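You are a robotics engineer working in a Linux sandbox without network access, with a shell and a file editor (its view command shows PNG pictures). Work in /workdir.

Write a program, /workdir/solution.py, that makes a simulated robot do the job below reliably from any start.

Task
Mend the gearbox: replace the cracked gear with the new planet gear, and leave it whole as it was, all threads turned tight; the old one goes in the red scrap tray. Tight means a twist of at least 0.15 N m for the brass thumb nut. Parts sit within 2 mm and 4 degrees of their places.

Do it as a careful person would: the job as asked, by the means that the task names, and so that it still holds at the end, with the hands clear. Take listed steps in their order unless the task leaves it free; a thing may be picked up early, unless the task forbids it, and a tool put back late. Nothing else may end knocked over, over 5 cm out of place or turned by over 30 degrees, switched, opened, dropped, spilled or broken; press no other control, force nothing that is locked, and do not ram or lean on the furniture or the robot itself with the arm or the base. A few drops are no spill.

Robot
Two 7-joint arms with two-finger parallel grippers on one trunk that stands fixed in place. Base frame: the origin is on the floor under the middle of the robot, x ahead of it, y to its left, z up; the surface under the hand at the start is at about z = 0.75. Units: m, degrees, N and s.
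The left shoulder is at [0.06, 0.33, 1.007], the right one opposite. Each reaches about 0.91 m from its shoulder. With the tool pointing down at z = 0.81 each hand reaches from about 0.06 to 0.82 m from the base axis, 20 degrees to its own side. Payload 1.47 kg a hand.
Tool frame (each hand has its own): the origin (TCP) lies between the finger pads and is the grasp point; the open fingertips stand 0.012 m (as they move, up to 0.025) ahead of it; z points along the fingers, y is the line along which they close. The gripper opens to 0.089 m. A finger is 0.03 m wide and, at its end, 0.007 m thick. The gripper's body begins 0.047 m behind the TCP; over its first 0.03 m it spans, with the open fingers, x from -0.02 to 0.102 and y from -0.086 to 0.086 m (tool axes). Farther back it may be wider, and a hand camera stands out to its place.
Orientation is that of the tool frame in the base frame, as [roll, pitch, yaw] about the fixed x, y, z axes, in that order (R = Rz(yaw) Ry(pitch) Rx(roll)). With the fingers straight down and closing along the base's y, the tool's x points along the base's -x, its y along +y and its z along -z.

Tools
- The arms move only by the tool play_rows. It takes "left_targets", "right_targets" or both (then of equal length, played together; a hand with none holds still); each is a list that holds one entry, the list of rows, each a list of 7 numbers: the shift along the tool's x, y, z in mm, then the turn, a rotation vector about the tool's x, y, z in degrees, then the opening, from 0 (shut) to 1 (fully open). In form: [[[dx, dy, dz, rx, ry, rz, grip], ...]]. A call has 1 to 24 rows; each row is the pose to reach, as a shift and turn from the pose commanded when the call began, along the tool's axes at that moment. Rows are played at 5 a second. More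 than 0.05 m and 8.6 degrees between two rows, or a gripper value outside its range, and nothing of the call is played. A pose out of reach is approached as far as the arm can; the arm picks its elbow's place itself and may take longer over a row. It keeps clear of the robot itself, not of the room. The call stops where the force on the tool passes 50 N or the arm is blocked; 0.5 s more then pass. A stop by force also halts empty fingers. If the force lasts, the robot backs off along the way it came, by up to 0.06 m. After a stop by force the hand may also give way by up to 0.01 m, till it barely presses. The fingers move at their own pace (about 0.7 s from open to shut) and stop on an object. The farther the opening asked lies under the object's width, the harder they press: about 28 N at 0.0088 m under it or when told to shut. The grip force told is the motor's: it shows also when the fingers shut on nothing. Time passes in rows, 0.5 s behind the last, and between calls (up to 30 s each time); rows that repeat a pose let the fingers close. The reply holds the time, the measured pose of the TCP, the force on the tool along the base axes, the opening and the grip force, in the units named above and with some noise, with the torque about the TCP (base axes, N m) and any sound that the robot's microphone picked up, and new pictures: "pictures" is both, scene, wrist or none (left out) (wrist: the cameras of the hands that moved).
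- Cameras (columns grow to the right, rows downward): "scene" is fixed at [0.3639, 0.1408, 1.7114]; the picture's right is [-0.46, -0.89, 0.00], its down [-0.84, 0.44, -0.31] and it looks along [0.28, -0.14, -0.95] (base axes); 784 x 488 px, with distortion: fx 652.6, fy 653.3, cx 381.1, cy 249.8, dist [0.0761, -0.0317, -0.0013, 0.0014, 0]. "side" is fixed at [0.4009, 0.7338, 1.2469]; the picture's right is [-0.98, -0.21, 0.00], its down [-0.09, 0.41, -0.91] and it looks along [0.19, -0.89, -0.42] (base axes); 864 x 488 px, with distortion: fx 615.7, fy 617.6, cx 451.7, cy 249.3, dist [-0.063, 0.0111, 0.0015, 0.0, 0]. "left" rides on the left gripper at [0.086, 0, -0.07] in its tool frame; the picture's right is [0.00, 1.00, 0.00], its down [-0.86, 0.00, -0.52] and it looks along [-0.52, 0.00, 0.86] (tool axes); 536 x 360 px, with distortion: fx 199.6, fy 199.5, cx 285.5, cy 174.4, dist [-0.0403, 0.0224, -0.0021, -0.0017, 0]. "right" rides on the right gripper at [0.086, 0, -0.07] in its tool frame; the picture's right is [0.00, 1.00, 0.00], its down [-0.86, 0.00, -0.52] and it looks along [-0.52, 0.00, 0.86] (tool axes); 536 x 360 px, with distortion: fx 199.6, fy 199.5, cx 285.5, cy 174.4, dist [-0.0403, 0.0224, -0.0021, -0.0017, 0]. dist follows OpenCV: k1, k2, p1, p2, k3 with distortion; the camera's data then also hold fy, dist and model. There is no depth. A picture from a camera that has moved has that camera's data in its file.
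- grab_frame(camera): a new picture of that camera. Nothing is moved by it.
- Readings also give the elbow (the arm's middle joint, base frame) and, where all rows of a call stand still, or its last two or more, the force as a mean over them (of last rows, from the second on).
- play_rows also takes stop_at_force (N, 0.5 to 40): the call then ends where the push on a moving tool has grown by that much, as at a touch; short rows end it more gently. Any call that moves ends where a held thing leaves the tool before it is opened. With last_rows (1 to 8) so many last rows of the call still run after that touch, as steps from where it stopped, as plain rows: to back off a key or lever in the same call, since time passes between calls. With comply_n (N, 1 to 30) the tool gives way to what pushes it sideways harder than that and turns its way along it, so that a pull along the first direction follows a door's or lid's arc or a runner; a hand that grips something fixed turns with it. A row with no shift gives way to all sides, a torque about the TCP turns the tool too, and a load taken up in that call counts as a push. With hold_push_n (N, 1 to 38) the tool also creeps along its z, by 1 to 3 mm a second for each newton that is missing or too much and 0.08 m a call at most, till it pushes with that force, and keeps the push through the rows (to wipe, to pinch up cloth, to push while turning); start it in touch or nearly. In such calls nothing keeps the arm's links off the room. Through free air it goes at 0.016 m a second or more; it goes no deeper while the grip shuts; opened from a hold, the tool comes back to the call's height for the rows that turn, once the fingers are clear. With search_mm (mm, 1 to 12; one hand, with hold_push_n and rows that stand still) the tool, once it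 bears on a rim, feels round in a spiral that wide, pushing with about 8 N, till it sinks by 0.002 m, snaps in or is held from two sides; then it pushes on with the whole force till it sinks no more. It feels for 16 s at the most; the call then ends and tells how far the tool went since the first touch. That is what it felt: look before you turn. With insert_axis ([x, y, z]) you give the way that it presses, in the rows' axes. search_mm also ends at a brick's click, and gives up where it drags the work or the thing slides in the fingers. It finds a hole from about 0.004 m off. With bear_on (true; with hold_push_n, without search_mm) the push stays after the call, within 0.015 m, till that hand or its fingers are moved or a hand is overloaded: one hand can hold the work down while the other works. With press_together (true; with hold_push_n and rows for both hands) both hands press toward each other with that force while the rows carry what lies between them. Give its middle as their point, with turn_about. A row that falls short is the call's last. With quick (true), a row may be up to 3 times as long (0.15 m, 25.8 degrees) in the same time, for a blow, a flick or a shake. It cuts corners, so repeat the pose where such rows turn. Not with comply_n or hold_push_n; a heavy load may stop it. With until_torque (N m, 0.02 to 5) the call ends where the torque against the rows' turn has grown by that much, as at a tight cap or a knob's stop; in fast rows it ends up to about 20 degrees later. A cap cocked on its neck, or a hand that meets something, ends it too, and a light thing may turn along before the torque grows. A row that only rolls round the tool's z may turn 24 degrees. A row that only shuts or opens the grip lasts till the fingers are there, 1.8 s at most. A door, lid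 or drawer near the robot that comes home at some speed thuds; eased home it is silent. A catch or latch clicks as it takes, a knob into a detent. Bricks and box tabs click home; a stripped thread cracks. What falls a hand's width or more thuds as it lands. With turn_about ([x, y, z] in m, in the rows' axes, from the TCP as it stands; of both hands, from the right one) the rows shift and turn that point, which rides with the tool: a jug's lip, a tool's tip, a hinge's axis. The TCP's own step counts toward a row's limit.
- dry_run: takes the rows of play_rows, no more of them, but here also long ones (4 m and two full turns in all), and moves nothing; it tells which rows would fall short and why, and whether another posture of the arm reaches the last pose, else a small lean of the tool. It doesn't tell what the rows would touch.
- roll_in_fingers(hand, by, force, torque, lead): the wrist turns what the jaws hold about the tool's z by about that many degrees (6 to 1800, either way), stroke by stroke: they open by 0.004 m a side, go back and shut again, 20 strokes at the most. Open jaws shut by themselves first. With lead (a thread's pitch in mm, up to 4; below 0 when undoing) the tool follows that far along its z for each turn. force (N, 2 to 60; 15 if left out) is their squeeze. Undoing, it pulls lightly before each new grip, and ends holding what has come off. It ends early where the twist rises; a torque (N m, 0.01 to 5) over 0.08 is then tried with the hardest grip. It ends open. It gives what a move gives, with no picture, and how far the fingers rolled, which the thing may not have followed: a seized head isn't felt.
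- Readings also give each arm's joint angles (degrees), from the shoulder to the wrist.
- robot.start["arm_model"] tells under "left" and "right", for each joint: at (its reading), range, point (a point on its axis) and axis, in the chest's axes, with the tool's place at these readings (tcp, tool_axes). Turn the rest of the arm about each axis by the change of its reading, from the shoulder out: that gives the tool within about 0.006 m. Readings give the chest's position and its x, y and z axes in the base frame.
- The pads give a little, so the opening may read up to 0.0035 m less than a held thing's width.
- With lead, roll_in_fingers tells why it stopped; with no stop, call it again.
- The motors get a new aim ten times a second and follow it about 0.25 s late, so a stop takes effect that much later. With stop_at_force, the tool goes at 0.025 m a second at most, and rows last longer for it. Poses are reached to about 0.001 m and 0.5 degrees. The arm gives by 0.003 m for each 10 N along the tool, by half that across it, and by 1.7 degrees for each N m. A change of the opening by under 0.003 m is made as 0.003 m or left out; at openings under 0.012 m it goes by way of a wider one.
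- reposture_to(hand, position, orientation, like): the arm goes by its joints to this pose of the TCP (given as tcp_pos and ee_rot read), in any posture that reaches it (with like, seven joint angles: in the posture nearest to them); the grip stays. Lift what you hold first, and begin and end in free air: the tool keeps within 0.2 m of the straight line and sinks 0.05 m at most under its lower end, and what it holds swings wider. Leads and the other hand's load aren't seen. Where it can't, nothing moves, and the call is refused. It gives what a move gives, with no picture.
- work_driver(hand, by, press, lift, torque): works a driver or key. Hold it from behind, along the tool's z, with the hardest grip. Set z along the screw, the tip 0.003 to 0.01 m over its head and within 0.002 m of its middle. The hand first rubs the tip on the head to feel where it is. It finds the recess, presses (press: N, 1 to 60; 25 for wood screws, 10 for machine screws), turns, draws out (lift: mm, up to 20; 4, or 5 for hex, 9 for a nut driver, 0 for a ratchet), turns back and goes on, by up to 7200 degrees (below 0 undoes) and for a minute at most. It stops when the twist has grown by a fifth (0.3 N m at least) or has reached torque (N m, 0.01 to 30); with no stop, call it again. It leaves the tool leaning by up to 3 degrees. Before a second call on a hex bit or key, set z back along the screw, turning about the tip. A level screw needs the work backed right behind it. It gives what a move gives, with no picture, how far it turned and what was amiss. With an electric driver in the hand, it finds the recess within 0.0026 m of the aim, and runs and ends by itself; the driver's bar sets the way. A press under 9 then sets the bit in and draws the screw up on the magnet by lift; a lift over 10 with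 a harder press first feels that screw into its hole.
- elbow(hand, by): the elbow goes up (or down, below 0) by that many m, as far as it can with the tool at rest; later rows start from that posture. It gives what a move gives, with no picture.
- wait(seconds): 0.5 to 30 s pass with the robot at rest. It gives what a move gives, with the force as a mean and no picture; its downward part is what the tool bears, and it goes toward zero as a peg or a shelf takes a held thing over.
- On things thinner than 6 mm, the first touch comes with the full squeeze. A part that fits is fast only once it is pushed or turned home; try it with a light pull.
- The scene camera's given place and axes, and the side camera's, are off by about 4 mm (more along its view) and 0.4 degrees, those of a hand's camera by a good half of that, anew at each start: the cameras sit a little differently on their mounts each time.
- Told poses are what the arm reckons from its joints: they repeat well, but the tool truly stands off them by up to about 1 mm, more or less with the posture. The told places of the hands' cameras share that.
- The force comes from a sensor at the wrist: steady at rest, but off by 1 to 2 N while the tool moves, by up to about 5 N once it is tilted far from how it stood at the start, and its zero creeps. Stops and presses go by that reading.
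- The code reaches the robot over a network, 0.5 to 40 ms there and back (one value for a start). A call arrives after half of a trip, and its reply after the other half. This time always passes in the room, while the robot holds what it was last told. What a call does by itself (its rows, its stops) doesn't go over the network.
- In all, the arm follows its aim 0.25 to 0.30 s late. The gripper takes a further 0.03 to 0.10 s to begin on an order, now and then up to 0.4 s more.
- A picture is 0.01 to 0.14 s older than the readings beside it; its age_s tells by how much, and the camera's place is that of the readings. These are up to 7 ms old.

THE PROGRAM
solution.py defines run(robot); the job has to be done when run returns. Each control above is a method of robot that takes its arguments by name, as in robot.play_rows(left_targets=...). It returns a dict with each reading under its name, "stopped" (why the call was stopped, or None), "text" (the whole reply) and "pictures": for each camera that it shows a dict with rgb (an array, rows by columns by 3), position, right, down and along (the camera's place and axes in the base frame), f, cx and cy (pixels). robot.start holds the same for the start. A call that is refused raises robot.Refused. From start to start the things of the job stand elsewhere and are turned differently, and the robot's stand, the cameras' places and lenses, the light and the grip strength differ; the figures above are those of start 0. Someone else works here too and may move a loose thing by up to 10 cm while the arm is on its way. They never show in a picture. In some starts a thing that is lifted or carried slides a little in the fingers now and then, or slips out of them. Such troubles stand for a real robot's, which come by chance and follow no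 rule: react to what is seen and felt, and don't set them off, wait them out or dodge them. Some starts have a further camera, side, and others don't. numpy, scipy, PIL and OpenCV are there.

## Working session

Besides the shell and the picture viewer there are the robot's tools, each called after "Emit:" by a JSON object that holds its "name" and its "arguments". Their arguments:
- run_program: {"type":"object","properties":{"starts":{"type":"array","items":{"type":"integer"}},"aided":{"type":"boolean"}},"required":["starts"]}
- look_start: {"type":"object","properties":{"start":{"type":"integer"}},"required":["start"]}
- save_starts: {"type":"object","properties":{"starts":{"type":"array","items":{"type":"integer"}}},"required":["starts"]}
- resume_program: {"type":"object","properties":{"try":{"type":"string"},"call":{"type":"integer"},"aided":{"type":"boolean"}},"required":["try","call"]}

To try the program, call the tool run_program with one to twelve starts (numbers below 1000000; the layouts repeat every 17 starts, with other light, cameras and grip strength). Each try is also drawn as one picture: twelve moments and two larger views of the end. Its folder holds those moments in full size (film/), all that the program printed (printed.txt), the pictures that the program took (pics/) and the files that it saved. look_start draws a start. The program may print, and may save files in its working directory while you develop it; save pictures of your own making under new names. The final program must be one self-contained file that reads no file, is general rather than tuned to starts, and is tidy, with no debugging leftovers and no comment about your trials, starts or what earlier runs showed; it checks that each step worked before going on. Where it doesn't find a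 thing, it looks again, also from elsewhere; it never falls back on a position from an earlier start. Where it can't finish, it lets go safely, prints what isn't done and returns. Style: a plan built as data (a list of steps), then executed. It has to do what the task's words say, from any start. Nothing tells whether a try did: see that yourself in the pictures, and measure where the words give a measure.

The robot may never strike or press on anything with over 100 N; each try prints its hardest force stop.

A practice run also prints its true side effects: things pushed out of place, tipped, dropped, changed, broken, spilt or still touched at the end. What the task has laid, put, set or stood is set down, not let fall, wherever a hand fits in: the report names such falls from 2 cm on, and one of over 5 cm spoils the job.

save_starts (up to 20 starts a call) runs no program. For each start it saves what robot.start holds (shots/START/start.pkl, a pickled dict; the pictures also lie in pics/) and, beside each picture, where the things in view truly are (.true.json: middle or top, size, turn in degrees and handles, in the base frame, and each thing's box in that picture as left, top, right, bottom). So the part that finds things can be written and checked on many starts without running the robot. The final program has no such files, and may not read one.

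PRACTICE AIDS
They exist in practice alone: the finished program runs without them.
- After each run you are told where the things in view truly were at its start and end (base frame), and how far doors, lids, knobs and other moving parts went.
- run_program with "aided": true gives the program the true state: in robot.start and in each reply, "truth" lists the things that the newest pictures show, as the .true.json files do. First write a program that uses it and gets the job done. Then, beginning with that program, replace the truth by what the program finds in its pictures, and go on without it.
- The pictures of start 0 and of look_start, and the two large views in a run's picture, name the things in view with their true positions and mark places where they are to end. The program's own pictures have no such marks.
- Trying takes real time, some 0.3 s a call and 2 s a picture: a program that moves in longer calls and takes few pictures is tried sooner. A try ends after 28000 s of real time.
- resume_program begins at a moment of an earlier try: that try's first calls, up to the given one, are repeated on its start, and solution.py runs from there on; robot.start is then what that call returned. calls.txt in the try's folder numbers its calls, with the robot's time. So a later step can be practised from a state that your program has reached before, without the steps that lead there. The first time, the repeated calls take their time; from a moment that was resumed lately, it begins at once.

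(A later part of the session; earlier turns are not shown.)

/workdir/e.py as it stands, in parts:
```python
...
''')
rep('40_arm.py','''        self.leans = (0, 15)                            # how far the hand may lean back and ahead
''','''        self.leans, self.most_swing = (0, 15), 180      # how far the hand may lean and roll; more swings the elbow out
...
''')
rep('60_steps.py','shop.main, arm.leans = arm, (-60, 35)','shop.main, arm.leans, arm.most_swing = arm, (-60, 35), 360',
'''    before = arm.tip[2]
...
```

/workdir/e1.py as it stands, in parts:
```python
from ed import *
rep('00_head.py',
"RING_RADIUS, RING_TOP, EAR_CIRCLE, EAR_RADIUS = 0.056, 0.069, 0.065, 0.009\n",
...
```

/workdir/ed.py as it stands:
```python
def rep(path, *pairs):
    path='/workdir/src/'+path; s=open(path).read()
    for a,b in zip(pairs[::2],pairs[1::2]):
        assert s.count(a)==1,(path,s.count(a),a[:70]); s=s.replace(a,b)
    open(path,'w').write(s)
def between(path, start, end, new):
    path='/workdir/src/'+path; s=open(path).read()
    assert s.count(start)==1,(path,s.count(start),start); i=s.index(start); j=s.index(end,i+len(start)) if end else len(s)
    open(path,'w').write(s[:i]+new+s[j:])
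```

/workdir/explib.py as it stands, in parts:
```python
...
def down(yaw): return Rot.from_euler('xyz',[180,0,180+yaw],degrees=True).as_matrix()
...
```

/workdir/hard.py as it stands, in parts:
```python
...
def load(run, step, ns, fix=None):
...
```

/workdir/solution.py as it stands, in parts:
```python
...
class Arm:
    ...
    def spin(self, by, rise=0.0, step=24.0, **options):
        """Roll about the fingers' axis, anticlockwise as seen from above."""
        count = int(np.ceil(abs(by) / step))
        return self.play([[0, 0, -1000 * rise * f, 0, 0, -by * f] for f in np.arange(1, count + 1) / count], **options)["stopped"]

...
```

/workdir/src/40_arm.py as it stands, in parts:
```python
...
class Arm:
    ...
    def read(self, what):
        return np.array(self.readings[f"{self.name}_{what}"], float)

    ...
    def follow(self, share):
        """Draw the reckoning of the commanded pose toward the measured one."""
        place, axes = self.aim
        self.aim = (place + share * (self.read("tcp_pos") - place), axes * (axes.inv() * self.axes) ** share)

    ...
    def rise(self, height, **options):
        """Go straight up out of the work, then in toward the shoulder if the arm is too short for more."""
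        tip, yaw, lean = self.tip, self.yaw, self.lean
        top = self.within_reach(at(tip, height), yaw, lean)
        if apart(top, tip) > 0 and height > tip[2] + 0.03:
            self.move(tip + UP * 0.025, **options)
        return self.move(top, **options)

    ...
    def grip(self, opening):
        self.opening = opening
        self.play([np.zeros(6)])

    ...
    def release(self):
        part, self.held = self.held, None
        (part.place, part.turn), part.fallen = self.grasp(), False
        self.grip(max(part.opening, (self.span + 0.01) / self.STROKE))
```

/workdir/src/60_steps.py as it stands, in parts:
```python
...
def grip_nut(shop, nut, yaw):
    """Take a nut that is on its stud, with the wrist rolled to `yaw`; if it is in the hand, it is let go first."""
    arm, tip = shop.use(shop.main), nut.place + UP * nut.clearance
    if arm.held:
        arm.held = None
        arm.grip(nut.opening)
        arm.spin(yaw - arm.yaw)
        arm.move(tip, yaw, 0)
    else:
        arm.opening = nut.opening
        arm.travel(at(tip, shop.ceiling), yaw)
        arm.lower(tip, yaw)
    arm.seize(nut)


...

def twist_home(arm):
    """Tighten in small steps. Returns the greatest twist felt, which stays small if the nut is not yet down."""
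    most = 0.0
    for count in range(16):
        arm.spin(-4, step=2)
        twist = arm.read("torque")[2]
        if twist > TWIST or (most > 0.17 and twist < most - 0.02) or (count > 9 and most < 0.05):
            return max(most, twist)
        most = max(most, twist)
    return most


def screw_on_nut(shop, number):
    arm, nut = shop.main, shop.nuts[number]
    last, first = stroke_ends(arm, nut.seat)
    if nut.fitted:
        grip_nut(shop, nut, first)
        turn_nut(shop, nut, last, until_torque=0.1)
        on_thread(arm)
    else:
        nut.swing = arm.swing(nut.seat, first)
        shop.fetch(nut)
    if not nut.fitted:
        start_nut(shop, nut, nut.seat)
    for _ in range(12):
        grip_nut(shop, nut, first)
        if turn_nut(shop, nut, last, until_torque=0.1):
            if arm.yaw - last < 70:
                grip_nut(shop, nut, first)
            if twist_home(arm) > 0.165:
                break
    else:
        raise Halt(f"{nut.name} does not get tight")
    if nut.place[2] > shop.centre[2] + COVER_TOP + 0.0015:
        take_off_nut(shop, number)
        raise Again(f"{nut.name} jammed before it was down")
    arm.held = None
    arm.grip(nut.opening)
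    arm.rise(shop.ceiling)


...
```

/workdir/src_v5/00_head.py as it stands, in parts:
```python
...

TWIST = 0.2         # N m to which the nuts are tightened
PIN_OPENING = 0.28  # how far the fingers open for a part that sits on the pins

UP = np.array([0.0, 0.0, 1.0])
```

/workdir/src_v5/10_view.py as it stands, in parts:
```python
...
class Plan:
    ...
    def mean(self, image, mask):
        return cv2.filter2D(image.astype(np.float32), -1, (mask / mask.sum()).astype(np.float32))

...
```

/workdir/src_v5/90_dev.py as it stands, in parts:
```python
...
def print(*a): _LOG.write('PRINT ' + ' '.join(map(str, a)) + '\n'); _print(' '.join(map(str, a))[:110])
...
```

```bash
cd /workdir && python3 - <<'E'
from ed import *
rep('40_arm.py',
'''        self.grip(max(part.opening, (self.span + 0.01) / self.STROKE))
''','''        self.grip(max(part.opening, (self.span + 0.01) / self.STROKE))
        self.follow(1.0)
''')
rep('60_steps.py',
'''            if twist_home(arm) > 0.165:
                break
''','''            twist = twist_home(arm)
            if twist > TIGHT:
                break
''',
'''    arm.grip(nut.opening)
    arm.rise(shop.ceiling)
''','''    arm.grip(nut.opening)
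    arm.rise(shop.ceiling)
    print(f"{nut.name} is tight at {twist:.2f} N m")
''',
'''        if twist > TWIST or (most > 0.17 and''','''        if twist > TWIST or (most > TIGHT and''')
rep('00_head.py','''TWIST = 0.2         # N m to which the nuts are tightened
PIN_OPENING = 0.28  # how far the fingers open for a part that sits on the pins
''','''TWIST = 0.2         # N m to which the nuts are tightened
TIGHT = 0.17        # the least reading that counts as tight: the 0.15 N m asked for, and the sensor's error
PIN_OPENING = 0.28  # how far the fingers open for a part that sits on the pins
''')
E
./build.py final; ./summ.py 024 | cut -c1-70; grep -B14 "twist_home" runs/024_start30/log.txt | sed -E "s/ j\[[^]]*\]//" | cut -c1-150 | head -32
```

```text
1927 lines
024_start30 twist [0.24, 0.23, 0.25] searches 2 | [14] trying again: t
024_start33 twist [0.22, 0.23, 0.2] searches 0 | [16] the gearbox is m
024_start36 twist [0.2, 0.22, 0.26] searches 1 | [16] the gearbox is m
024_start37 twist [0.21, 0.27, 0.24] searches 0 | [6] trying again: th
024_start38 twist [0.22, 0.25, 0.24] searches 0 | [6] trying again: th
024_start39 twist [0.23, 0.22, 0.23] searches 1 | [16] the gearbox is 
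024_start40 twist [0.2, 0.23, 0.25] searches 1 | [13] trying again: th
024_start42 twist [] searches 0 | [6] trying again: the third nut slip
024_start43 twist [0.21, 0.23, 0.19] searches 2 | [16] the gearbox is 
024_start44 twist [0.18, 0.21, 0.21] searches 1 | [16] the gearbox is 
024_start45 twist [0.26, 0.25, 0.24] searches 0 | [16] the gearbox is 
024_start46 twist [0.18, 0.19, 0.19] searches 1 | [9] trying again: so
    #309 t537 play l n1 [0.0, 0.0, 0.0, 0.0, 0.0, 0.0, 0.0] -> [616.4, -19.4, 860.5] [-180.0, -0.1, 123.9] F[-0.1, 0.1, -0.6] T0.01 w22.8 
    #310 t541 play l n14 [0.0, 0.0, 0.7, 0.0, 0.0, 312.0, 0.0] -> [616.3, -19.1, 859.7] [179.9, 0.2, 171.8] F[-0.2, -0.4, -0.8] T0.03 w22.8 until_torq
    #311 t542 play l n1 [0.0, 0.0, 0.0, 0.0, 0.0, 0.0, 0.4] -> [616.3, -19.2, 859.7] [179.9, 0.2, 171.8] F[-0.3, -0.2, -0.8] T0.01 w35.5 
    #312 t546 play l n14 [0.0, 0.0, -0.0, 0.0, 0.0, -312.1, 0.4] -> [616.1, -19.2, 860.1] [-179.8, 0.0, 124.3] F[-0.1, 0.1, -0.8] T0.01 w35.5 
    #313 t546 play l n1 [0.1, -0.0, -0.1, 0.0, -0.0, 0.1, 0.4] -> [616.0, -19.2, 860.1] [-179.8, 0.0, 124.0] F[-0.1, 0.1, -0.7] T0.01 w35.5 
    #314 t548 play l n1 [0.0, 0.0, 0.0, 0.0, 0.0, 0.0, 0.0] -> [616.4, -19.0, 860.2] [-179.9, 0.1, 124.1] F[1.0, 0.4, -0.6] T0.02 w22.8 
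    #315 t552 play l n14 [0.0, 0.0, 0.7, 0.0, 0.0, 312.2, 0.0] -> [616.2, -19.1, 859.4] [179.9, 0.2, 171.4] F[-0.4, 0.2, -0.6] T-0.01 w22.8 until_torq
    #316 t553 play l n1 [0.0, 0.0, 0.0, 0.0, 0.0, 0.0, 0.4] -> [616.2, -19.1, 859.3] [179.9, 0.2, 171.4] F[-0.2, -0.1, -0.7] T0.01 w35.5 
    #317 t556 play l n14 [0.0, 0.0, -0.0, 0.0, 0.0, -312.5, 0.4] -> [616.0, -18.7, 858.9] [180.0, 0.0, 124.2] F[-0.1, 0.0, -0.4] T0.01 w35.5 
    #318 t557 play l n1 [-0.1, -0.1, -0.0, 0.0, 0.0, 0.2, 0.4] -> [616.0, -18.7, 859.2] [180.0, 0.1, 123.9] F[-0.3, -0.1, -0.7] T0.01 w35.5 
    #319 t558 play l n1 [0.0, 0.0, 0.0, 0.0, 0.0, 0.0, 0.0] -> [616.3, -19.3, 859.4] [180.0, 0.0, 123.9] F[-0.2, 0.1, -0.7] T0.0 w22.8 
    #320 t561 play l n14 [0.0, 0.0, 0.7, 0.0, 0.0, 312.0, 0.0] -> [616.7, -19.0, 858.5] [-180.0, 0.1, -105.8] F[0.0, 1.4, -0.1] T-0.06 w22.8 until_tor
    #321 t562 play l n2 [0.0, 0.0, -0.0, 0.0, 0.0, 4.0, 0.0] -> [616.6, -19.1, 858.5] [-179.9, 0.1, -109.2] F[-0.9, 0.3, 0.3] T0.15 w22.8 
    #322 t563 play l n2 [0.0, 0.0, -0.0, 0.0, 0.0, 4.0, 0.0] -> [616.7, -19.1, 858.5] [-179.9, 0.1, -113.0] F[-0.3, -0.1, -0.4] T0.24 w22.4 
  twist_home(left) = 0.24 [0.0s]
--
    #369 t645 play l n13 [0.0, 0.0, 0.7, 0.0, 0.0, 312.0, 0.0] -> [571.4, 6.8, 859.1] [180.0, -0.1, 171.6] F[-0.4, -1.0, -0.4] T0.02 w22.8 until_torqu
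    #370 t646 play l n1 [0.0, 0.0, 0.0, 0.0, 0.0, 0.0, 0.4] -> [571.5, 6.8, 859.2] [180.0, -0.1, 171.6] F[-0.2, -0.6, -0.4] T0.01 w36.0 
    #371 t650 play l n14 [0.0, 0.0, -0.0, 0.0, 0.0, -312.1, 0.4] -> [571.2, 7.1, 859.1] [-179.9, 0.1, 123.9] F[-0.3, -0.7, -0.4] T0.02 w36.0 
    #372 t651 play l n1 [0.1, -0.1, -0.0, -0.0, 0.0, 0.1, 0.4] -> [571.1, 7.2, 859.1] [-179.9, 0.1, 123.9] F[-0.4, -0.5, -0.2] T0.0 w36.0 
    #373 t652 play l n1 [0.0, 0.0, 0.0, 0.0, 0.0, 0.0, 0.0] -> [571.3, 7.3, 859.2] [-179.9, 0.1, 123.9] F[0.0, -0.3, -0.3] T0.01 w22.8 
    #374 t655 play l n14 [0.0, 0.0, 0.7, 0.0, 0.0, 312.2, 0.0] -> [571.7, 7.5, 858.5] [-179.9, 0.1, -121.6] F[2.1, 0.7, -0.1] T-0.05 w22.8 until_torqu
    #375 t656 play l n1 [0.0, 0.0, 0.0, 0.0, 0.0, 0.0, 0.4] -> [570.8, 7.3, 858.4] [180.0, 0.1, -121.6] F[-0.5, -0.6, -0.1] T0.01 w35.5 
    #376 t659 play l n11 [0.0, 0.0, -0.0, 0.0, 0.0, -245.3, 0.4] -> [571.5, 6.7, 858.3] [179.8, 0.0, 124.1] F[-0.3, -0.3, -0.2] T0.01 w35.5 
    #377 t660 play l n1 [-0.1, -0.4, -0.3, 0.1, 0.0, 0.1, 0.4] -> [571.4, 6.4, 858.3] [179.8, 0.1, 123.9] F[-0.4, -0.5, -0.2] T0.0 w35.5 
    #378 t661 play l n1 [0.0, 0.0, 0.0, 0.0, 0.0, 0.0, 0.0] -> [571.3, 6.7, 858.2] [179.8, 0.1, 124.0] F[2.5, 0.4, -0.1] T0.06 w22.8 
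    #379 t662 play l n2 [0.0, 0.0, -0.0, 0.0, 0.0, 4.0, 0.0] -> [571.4, 6.7, 858.3] [179.9, 0.1, 119.9] F[2.4, -0.2, -0.2] T0.1 w22.8 
    #380 t663 play l n2 [0.0, 0.0, -0.0, 0.0, 0.0, 4.0, 0.0] -> [571.3, 6.7, 858.3] [179.8, 0.2, 116.3] F[3.3, -0.7, -0.2] T0.13 w22.8 
    #381 t664 play l n2 [0.0, 0.0, -0.0, 0.0, 0.0, 4.0, 0.0] -> [571.3, 6.8, 858.2] [179.8, 0.2, 112.3] F[2.7, 0.4, -0.1] T0.2 w22.8 
    #382 t665 play l n2 [0.0, 0.0, -0.0, 0.0, 0.0, 4.0, 0.0] -> [571.3, 6.7, 858.3] [179.7, -0.2, 108.2] F[1.6, 0.5, -0.2] T0.23 w22.8 
  twist_home(left) = 0.23 [0.0s]
--
```

```bash
cd /workdir && cat > t_twist.py <<'E'
import glob,re,sys
import numpy as np
out=[]
for d in sorted(glob.glob(f'runs/{sys.argv[1]}_start*')):
    try: L=open(d+'/log.txt').read().split('\n')
    except: continue
    for i,l in enumerate(L):
        if l.startswith('  twist_home') and ' = ' in l:
            T=lambda s: float(re.search(r' T(-?[\d.]+) ',s).group(1))
            seq=[];j=i-1
            while ' n2 ' in L[j] and ', 4.0, 0.0]' in L[j]: seq.insert(0,T(L[j])); j-=1
            zs=[T(x) for x in L[i+1:i+5] if x.startswith('    #') and ' T' in x]
            if seq and zs: out.append((max(seq)-np.mean(zs[:2]),d[5:],seq,zs))
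out.sort()
for o in out[:10]: print(round(o[0],3),*o[1:])
print(len(out),np.percentile([o[0] for o in out],[0,5,25,50,75,100]), 'zero',np.percentile([np.mean(o[3][:2]) for o in out],[0,5,50,95,100]))
E
python3 t_twist.py '0[23]*'; python3 - <<'E'
import pickle,glob
for r in ['024_start44','024_start46','024_start45','024_start43','024_start38']:
    v=[pickle.load(open(f,'rb'))['last'].get('left_finger_force') for f in glob.glob(f'/workdir/runs/{r}/p*.pkl')]
    print(r,max(x for x in v if x is not None))
E
```

```text
0.16 029_start49 [0.18, 0.16, 0.14] [0.02, 0.02, 0.01]
0.165 020_start29 [0.13, 0.18, 0.19, 0.17, 0.14] [0.03, 0.02, 0.03]
0.175 020_start27 [0.1, 0.16, 0.19, 0.16] [0.01, 0.02, 0.01]
0.175 021_start24 [0.11, 0.13, 0.15, 0.18, 0.16, 0.17, 0.17, 0.13] [0.01, 0.0, 0.01]
0.18 020_start23 [0.13, 0.18, 0.2, 0.2, 0.18] [0.02, 0.02, 0.02]
0.185 020_start25 [0.05, 0.08, 0.12, 0.17, 0.18, 0.17, 0.14] [-0.01, 0.0, -0.01]
0.185 024_start37 [0.21] [0.03, 0.02, 0.02]
0.185 029_start51 [0.09, 0.17, 0.2, 0.19, 0.18] [0.02, 0.01, 0.01]
0.19 021_start35 [0.09, 0.11, 0.16, 0.19, 0.14] [-0.01, 0.01, -0.01]
0.19 021_start35 [0.09, 0.15, 0.17, 0.18, 0.14] [0.0, -0.02, -0.01]
149 [0.16  0.187 0.21  0.22  0.235 0.29 ] zero [-0.03  -0.025  0.     0.025  0.03 ]
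024_start44 0.2
024_start46 0.2
024_start45 0.3
024_start43 0.1
024_start38 0.2
```

```bash
cd /workdir && grep -l roll_in exp*.py x*.py e*.py src_v*/*.py; grep -h roll_in exp*.py | cut -c1-200 | head; grep -h -i -A3 "roll" runs/00*/printed.txt | cut -c1-420 | head -30; grep -n -B9 -A2 "twist_home.* = 0.18" runs/029_start49/log.txt | sed -E "s/ j\[[^]]*\]//" | cut -c1-250
```

```text
exp2.py
exp2.py
        o=x.call('roll_in_fingers',hand=h,by=-360,lead=-1.0,force=20); x.st(h,'rolled'); extra(o,h)
rolled t 37.6 [0.6155, 0.0299, 0.858] [-179.9, -0.2, 44.5] F [-0.2, 0.1, -0.3] T [-0.01, -0.05, 0.0] w 0.0345 0.0 q [49.9, 41.3, -29.8, 81.6, 21.3, 62.8, 61.0] stop: None
   | fingers rolled: -360.0 | strokes: 4
    brass thumb nut [0.616, 0.03, 0.838] -105.0 0 [0.831, 0.846]
    brass thumb nut [0.571, 0.056, 0.837] -90.0 0 [0.83, 0.845]
    brass thumb nut [0.571, 0.004, 0.837] -90.0 0 [0.83, 0.845]
rolled t 73.7 [0.6161, 0.0301, 0.8587] [-179.7, -0.1, 44.4] F [0.0, 0.2, -0.3] T [-0.02, 0.0, 0.0] w 0.0345 0.1 q [41.6, 39.0, -18.1, 81.6, 12.5, 61.7, 65.7] stop: None
   | fingers rolled: -360.0 | strokes: 4
    brass thumb nut [0.616, 0.03, 0.839] -106.0 0 [0.831, 0.846]
    brass thumb nut [0.571, 0.056, 0.837] -90.0 0 [0.83, 0.845]
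    brass thumb nut [0.571, 0.004, 0.837] -90.0 0 [0.83, 0.845]
rolled t 107.0 [0.6159, 0.03, 0.8593] [-179.6, 0.0, 44.7] F [0.0, 0.2, -0.2] T [-0.02, 0.0, 0.0] w 0.0345 0.0 q [36.9, 38.3, -11.6, 81.5, 7.9, 61.4, 68.6] stop: None
   | fingers rolled: -360.0 | strokes: 4
    brass thumb nut [0.616, 0.03, 0.84] -105.0 0 [0.832, 0.847]
    brass thumb nut [0.571, 0.056, 0.837] -90.0 0 [0.83, 0.845]
    brass thumb nut [0.571, 0.004, 0.837] -90.0 0 [0.83, 0.845]
rolled t 140.3 [0.6159, 0.0299, 0.8601] [-179.5, -0.2, 44.9] F [0.2, 0.3, -0.2] T [-0.05, 0.04, 0.0] w 0.0345 0.1 q [34.4, 38.0, -8.0, 81.4, 5.2, 61.4, 70.4] stop: None
   | fingers rolled: -360.0 | strokes: 4
    brass thumb nut [0.616, 0.03, 0.841] -105.0 0 [0.833, 0.848]
    brass thumb nut [0.571, 0.056, 0.837] -90.0 0 [0.83, 0.845]
    brass thumb nut [0.571, 0.004, 0.837] -90.0 0 [0.83, 0.845]
rolled t 173.9 [0.6154, 0.0294, 0.8612] [-179.3, -0.4, 45.2] F [0.0, -0.1, -0.1] T [0.02, 0.01, -0.01] w 0.0347 0.0 q [33.1, 37.8, -6.2, 81.3, 3.7, 61.6, 71.6] stop: None
   | fingers rolled: -360.0 | strokes: 4
    brass thumb nut [0.616, 0.03, 0.841] -105.0 0 [0.834, 0.849]
    brass thumb nut [0.571, 0.056, 0.837] -90.0 0 [0.83, 0.845]
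    brass thumb nut [0.571, 0.004, 0.837] -90.0 0 [0.83, 0.845]
rolled t 205.1 [0.6157, 0.0295, 0.8662] [-178.6, -0.1, 45.3] F [0.1, 0.5, -0.7] T [-0.07, 0.01, 0.0] w 0.0228 27.4 q [32.2, 38.2, -5.0, 79.6, 3.0, 63.7, 72.1] stop: it has come off its thread and is still held
   | fingers rolled: -360.0 | strokes: 4 | stopped: it has come off its thread and is still held
    brass thumb nut [0.616, 0.03, 0.847] -104.0 1 [0.839, 0.855]
    brass thumb nut [0.571, 0.056, 0.837] -90.0 0 [0.83, 0.845]
    brass thumb nut [0.571, 0.004, 0.837] -90.0 0 [0.83, 0.845]
723-    #487 t899 play l n1 [0.0, 0.0, 0.0, 0.0, 0.0, 0.0, 0.0] -> [616.6, 79.8, 859.9] [-179.9, 0.1, 132.0] F[-0.1, -0.3, -0.4] T0.01 w22.7 
724-    #488 t903 play l n14 [0.0, 0.0, 0.7, 0.0, 0.0, 312.2, 0.0] -> [616.1, 80.1, 859.4] [179.8, 0.2, -127.1] F[-2.1, -0.2, 0.1] T-0.19 w22.7 until_torque=0.1 || stopped in row 14 (left hand): the torque grew by the amount asked; the commanded pose
725-    #489 t904 play l n1 [0.0, 0.0, 0.0, 0.0, 0.0, 0.0, 0.4] -> [617.0, 80.2, 859.1] [179.8, 0.2, -126.5] F[-0.5, -0.6, -0.5] T0.01 w35.5 
726-    #490 t907 play l n11 [0.0, 0.0, -0.0, 0.0, 0.0, -258.3, 0.4] -> [616.2, 80.5, 859.2] [179.8, -0.2, 132.0] F[-0.3, -0.7, -0.5] T0.01 w35.5 
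727-    #491 t908 play l n1 [-0.6, -0.1, 0.4, 0.2, -0.2, -0.4, 0.4] -> [617.0, 79.8, 859.2] [179.9, 0.2, 132.3] F[-0.1, -0.7, -0.3] T0.01 w35.5 
728-    #492 t908 play l n1 [0.0, 0.0, 0.0, 0.0, 0.0, 0.0, 0.0] -> [616.7, 79.7, 859.4] [-180.0, 0.2, 132.3] F[-0.7, -1.1, -0.4] T-0.07 w22.7 
729-    #493 t910 play l n2 [0.0, 0.0, -0.0, 0.0, 0.0, 4.0, 0.0] -> [616.6, 79.7, 859.3] [-180.0, 0.3, 128.7] F[-0.8, -1.5, -0.6] T0.18 w22.7 
730-    #494 t911 play l n2 [0.0, 0.0, -0.0, 0.0, 0.0, 4.0, 0.0] -> [616.8, 79.2, 859.0] [179.7, -0.1, 124.3] F[-0.6, -2.9, -0.5] T0.16 w22.7 
731-    #495 t912 play l n2 [0.0, 0.0, -0.0, 0.0, 0.0, 4.0, 0.0] -> [616.5, 79.7, 859.0] [179.9, 0.0, 120.5] F[-2.6, -2.0, -0.3] T0.14 w22.7 
732:  twist_home(left) = 0.18 [0.0s]
733-    #496 t912 play l n1 [0.0, 0.0, 0.0, 0.0, 0.0, 0.0, 0.4] -> [617.3, 80.3, 859.0] [179.9, -0.1, 120.0] F[-0.2, -0.5, -0.6] T0.02 w35.5 
734-    #497 t914 play l n2 [0.2, 0.8, -31.1, 0.0, 0.1, -0.1, 0.4] -> [617.2, 80.8, 890.6] [179.9, 0.0, 120.0] F[-0.2, -0.6, -1.0] T0.02 w35.5 
```

```bash
cd /workdir && python3 - <<'E'
from ed import *
between('60_steps.py','def twist_home(arm):','def screw_on_nut(shop, number):','''def twist_home(arm):
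    """Turn in small steps till the twist is reached or the fingers slip, then open them.

    Returns the greatest twist felt, over what the empty hand reads; it stays small if the nut is not yet down.
    """
    most = 0.0
    for count in range(16):
        arm.spin(-4, step=2)
        twist = arm.read("torque")[2]
        most = max(most, twist)
        if twist > TWIST or most > max(TIGHT, twist + 0.02) or (count > 9 and most < 0.05):
            break
    arm.grip(arm.held.opening)
    return most - arm.read("torque")[2]


def tighten(shop, nut, yaw):
    """Twist the nut in the hand home, with a fresh grip near `yaw` where the fingers slip early. Returns the twist."""
    twist = twist_home(shop.main)
    for shift in (0, 7, 14):
        if TIGHT / 2 < twist < TWIST - 0.03:
            grip_nut(shop, nut, yaw - shift)
            twist = max(twist, twist_home(shop.main))
    return twist


''')
rep('60_steps.py','''            twist = twist_home(arm)
            if twist > TIGHT:''','''            twist = tighten(shop, nut, first)
            if twist > TIGHT:''',
'''    arm.held = None
    arm.grip(nut.opening)
    arm.rise(shop.ceiling)
    print(''','''    arm.held = None
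    arm.rise(shop.ceiling)
    print(''')
rep('00_head.py','''TWIST = 0.2         # N m to which the nuts are tightened
TIGHT = 0.17        # the least reading that counts as tight: the 0.15 N m asked for, and the sensor's error
''','''TWIST = 0.22        # N m to which the nuts are tightened
TIGHT = 0.165       # the least twist that counts as tight: the 0.15 N m asked for, and the sensor's error
''')
E
./build.py final; sed -n '/^def screw_on_nut/,/^def look_over/p' solution.py
```

```text
1940 lines
def screw_on_nut(shop, number):
    arm, nut = shop.main, shop.nuts[number]
    last, first = stroke_ends(arm, nut.seat)
    if nut.fitted:
        grip_nut(shop, nut, first)
        turn_nut(shop, nut, last, until_torque=0.1)
        on_thread(arm)
    else:
        nut.swing = arm.swing(nut.seat, first)
        shop.fetch(nut)
    if not nut.fitted:
        start_nut(shop, nut, nut.seat)
    for _ in range(12):
        grip_nut(shop, nut, first)
        if turn_nut(shop, nut, last, until_torque=0.1):
            if arm.yaw - last < 70:
                grip_nut(shop, nut, first)
            twist = tighten(shop, nut, first)
            if twist > TIGHT:
                break
    else:
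        raise Halt(f"{nut.name} does not get tight")
    if nut.place[2] > shop.centre[2] + COVER_TOP + 0.0015:
        take_off_nut(shop, number)
        raise Again(f"{nut.name} jammed before it was down")
    arm.held = None
    arm.rise(shop.ceiling)
    print(f"{nut.name} is tight at {twist:.2f} N m")


def look_over(shop):
```

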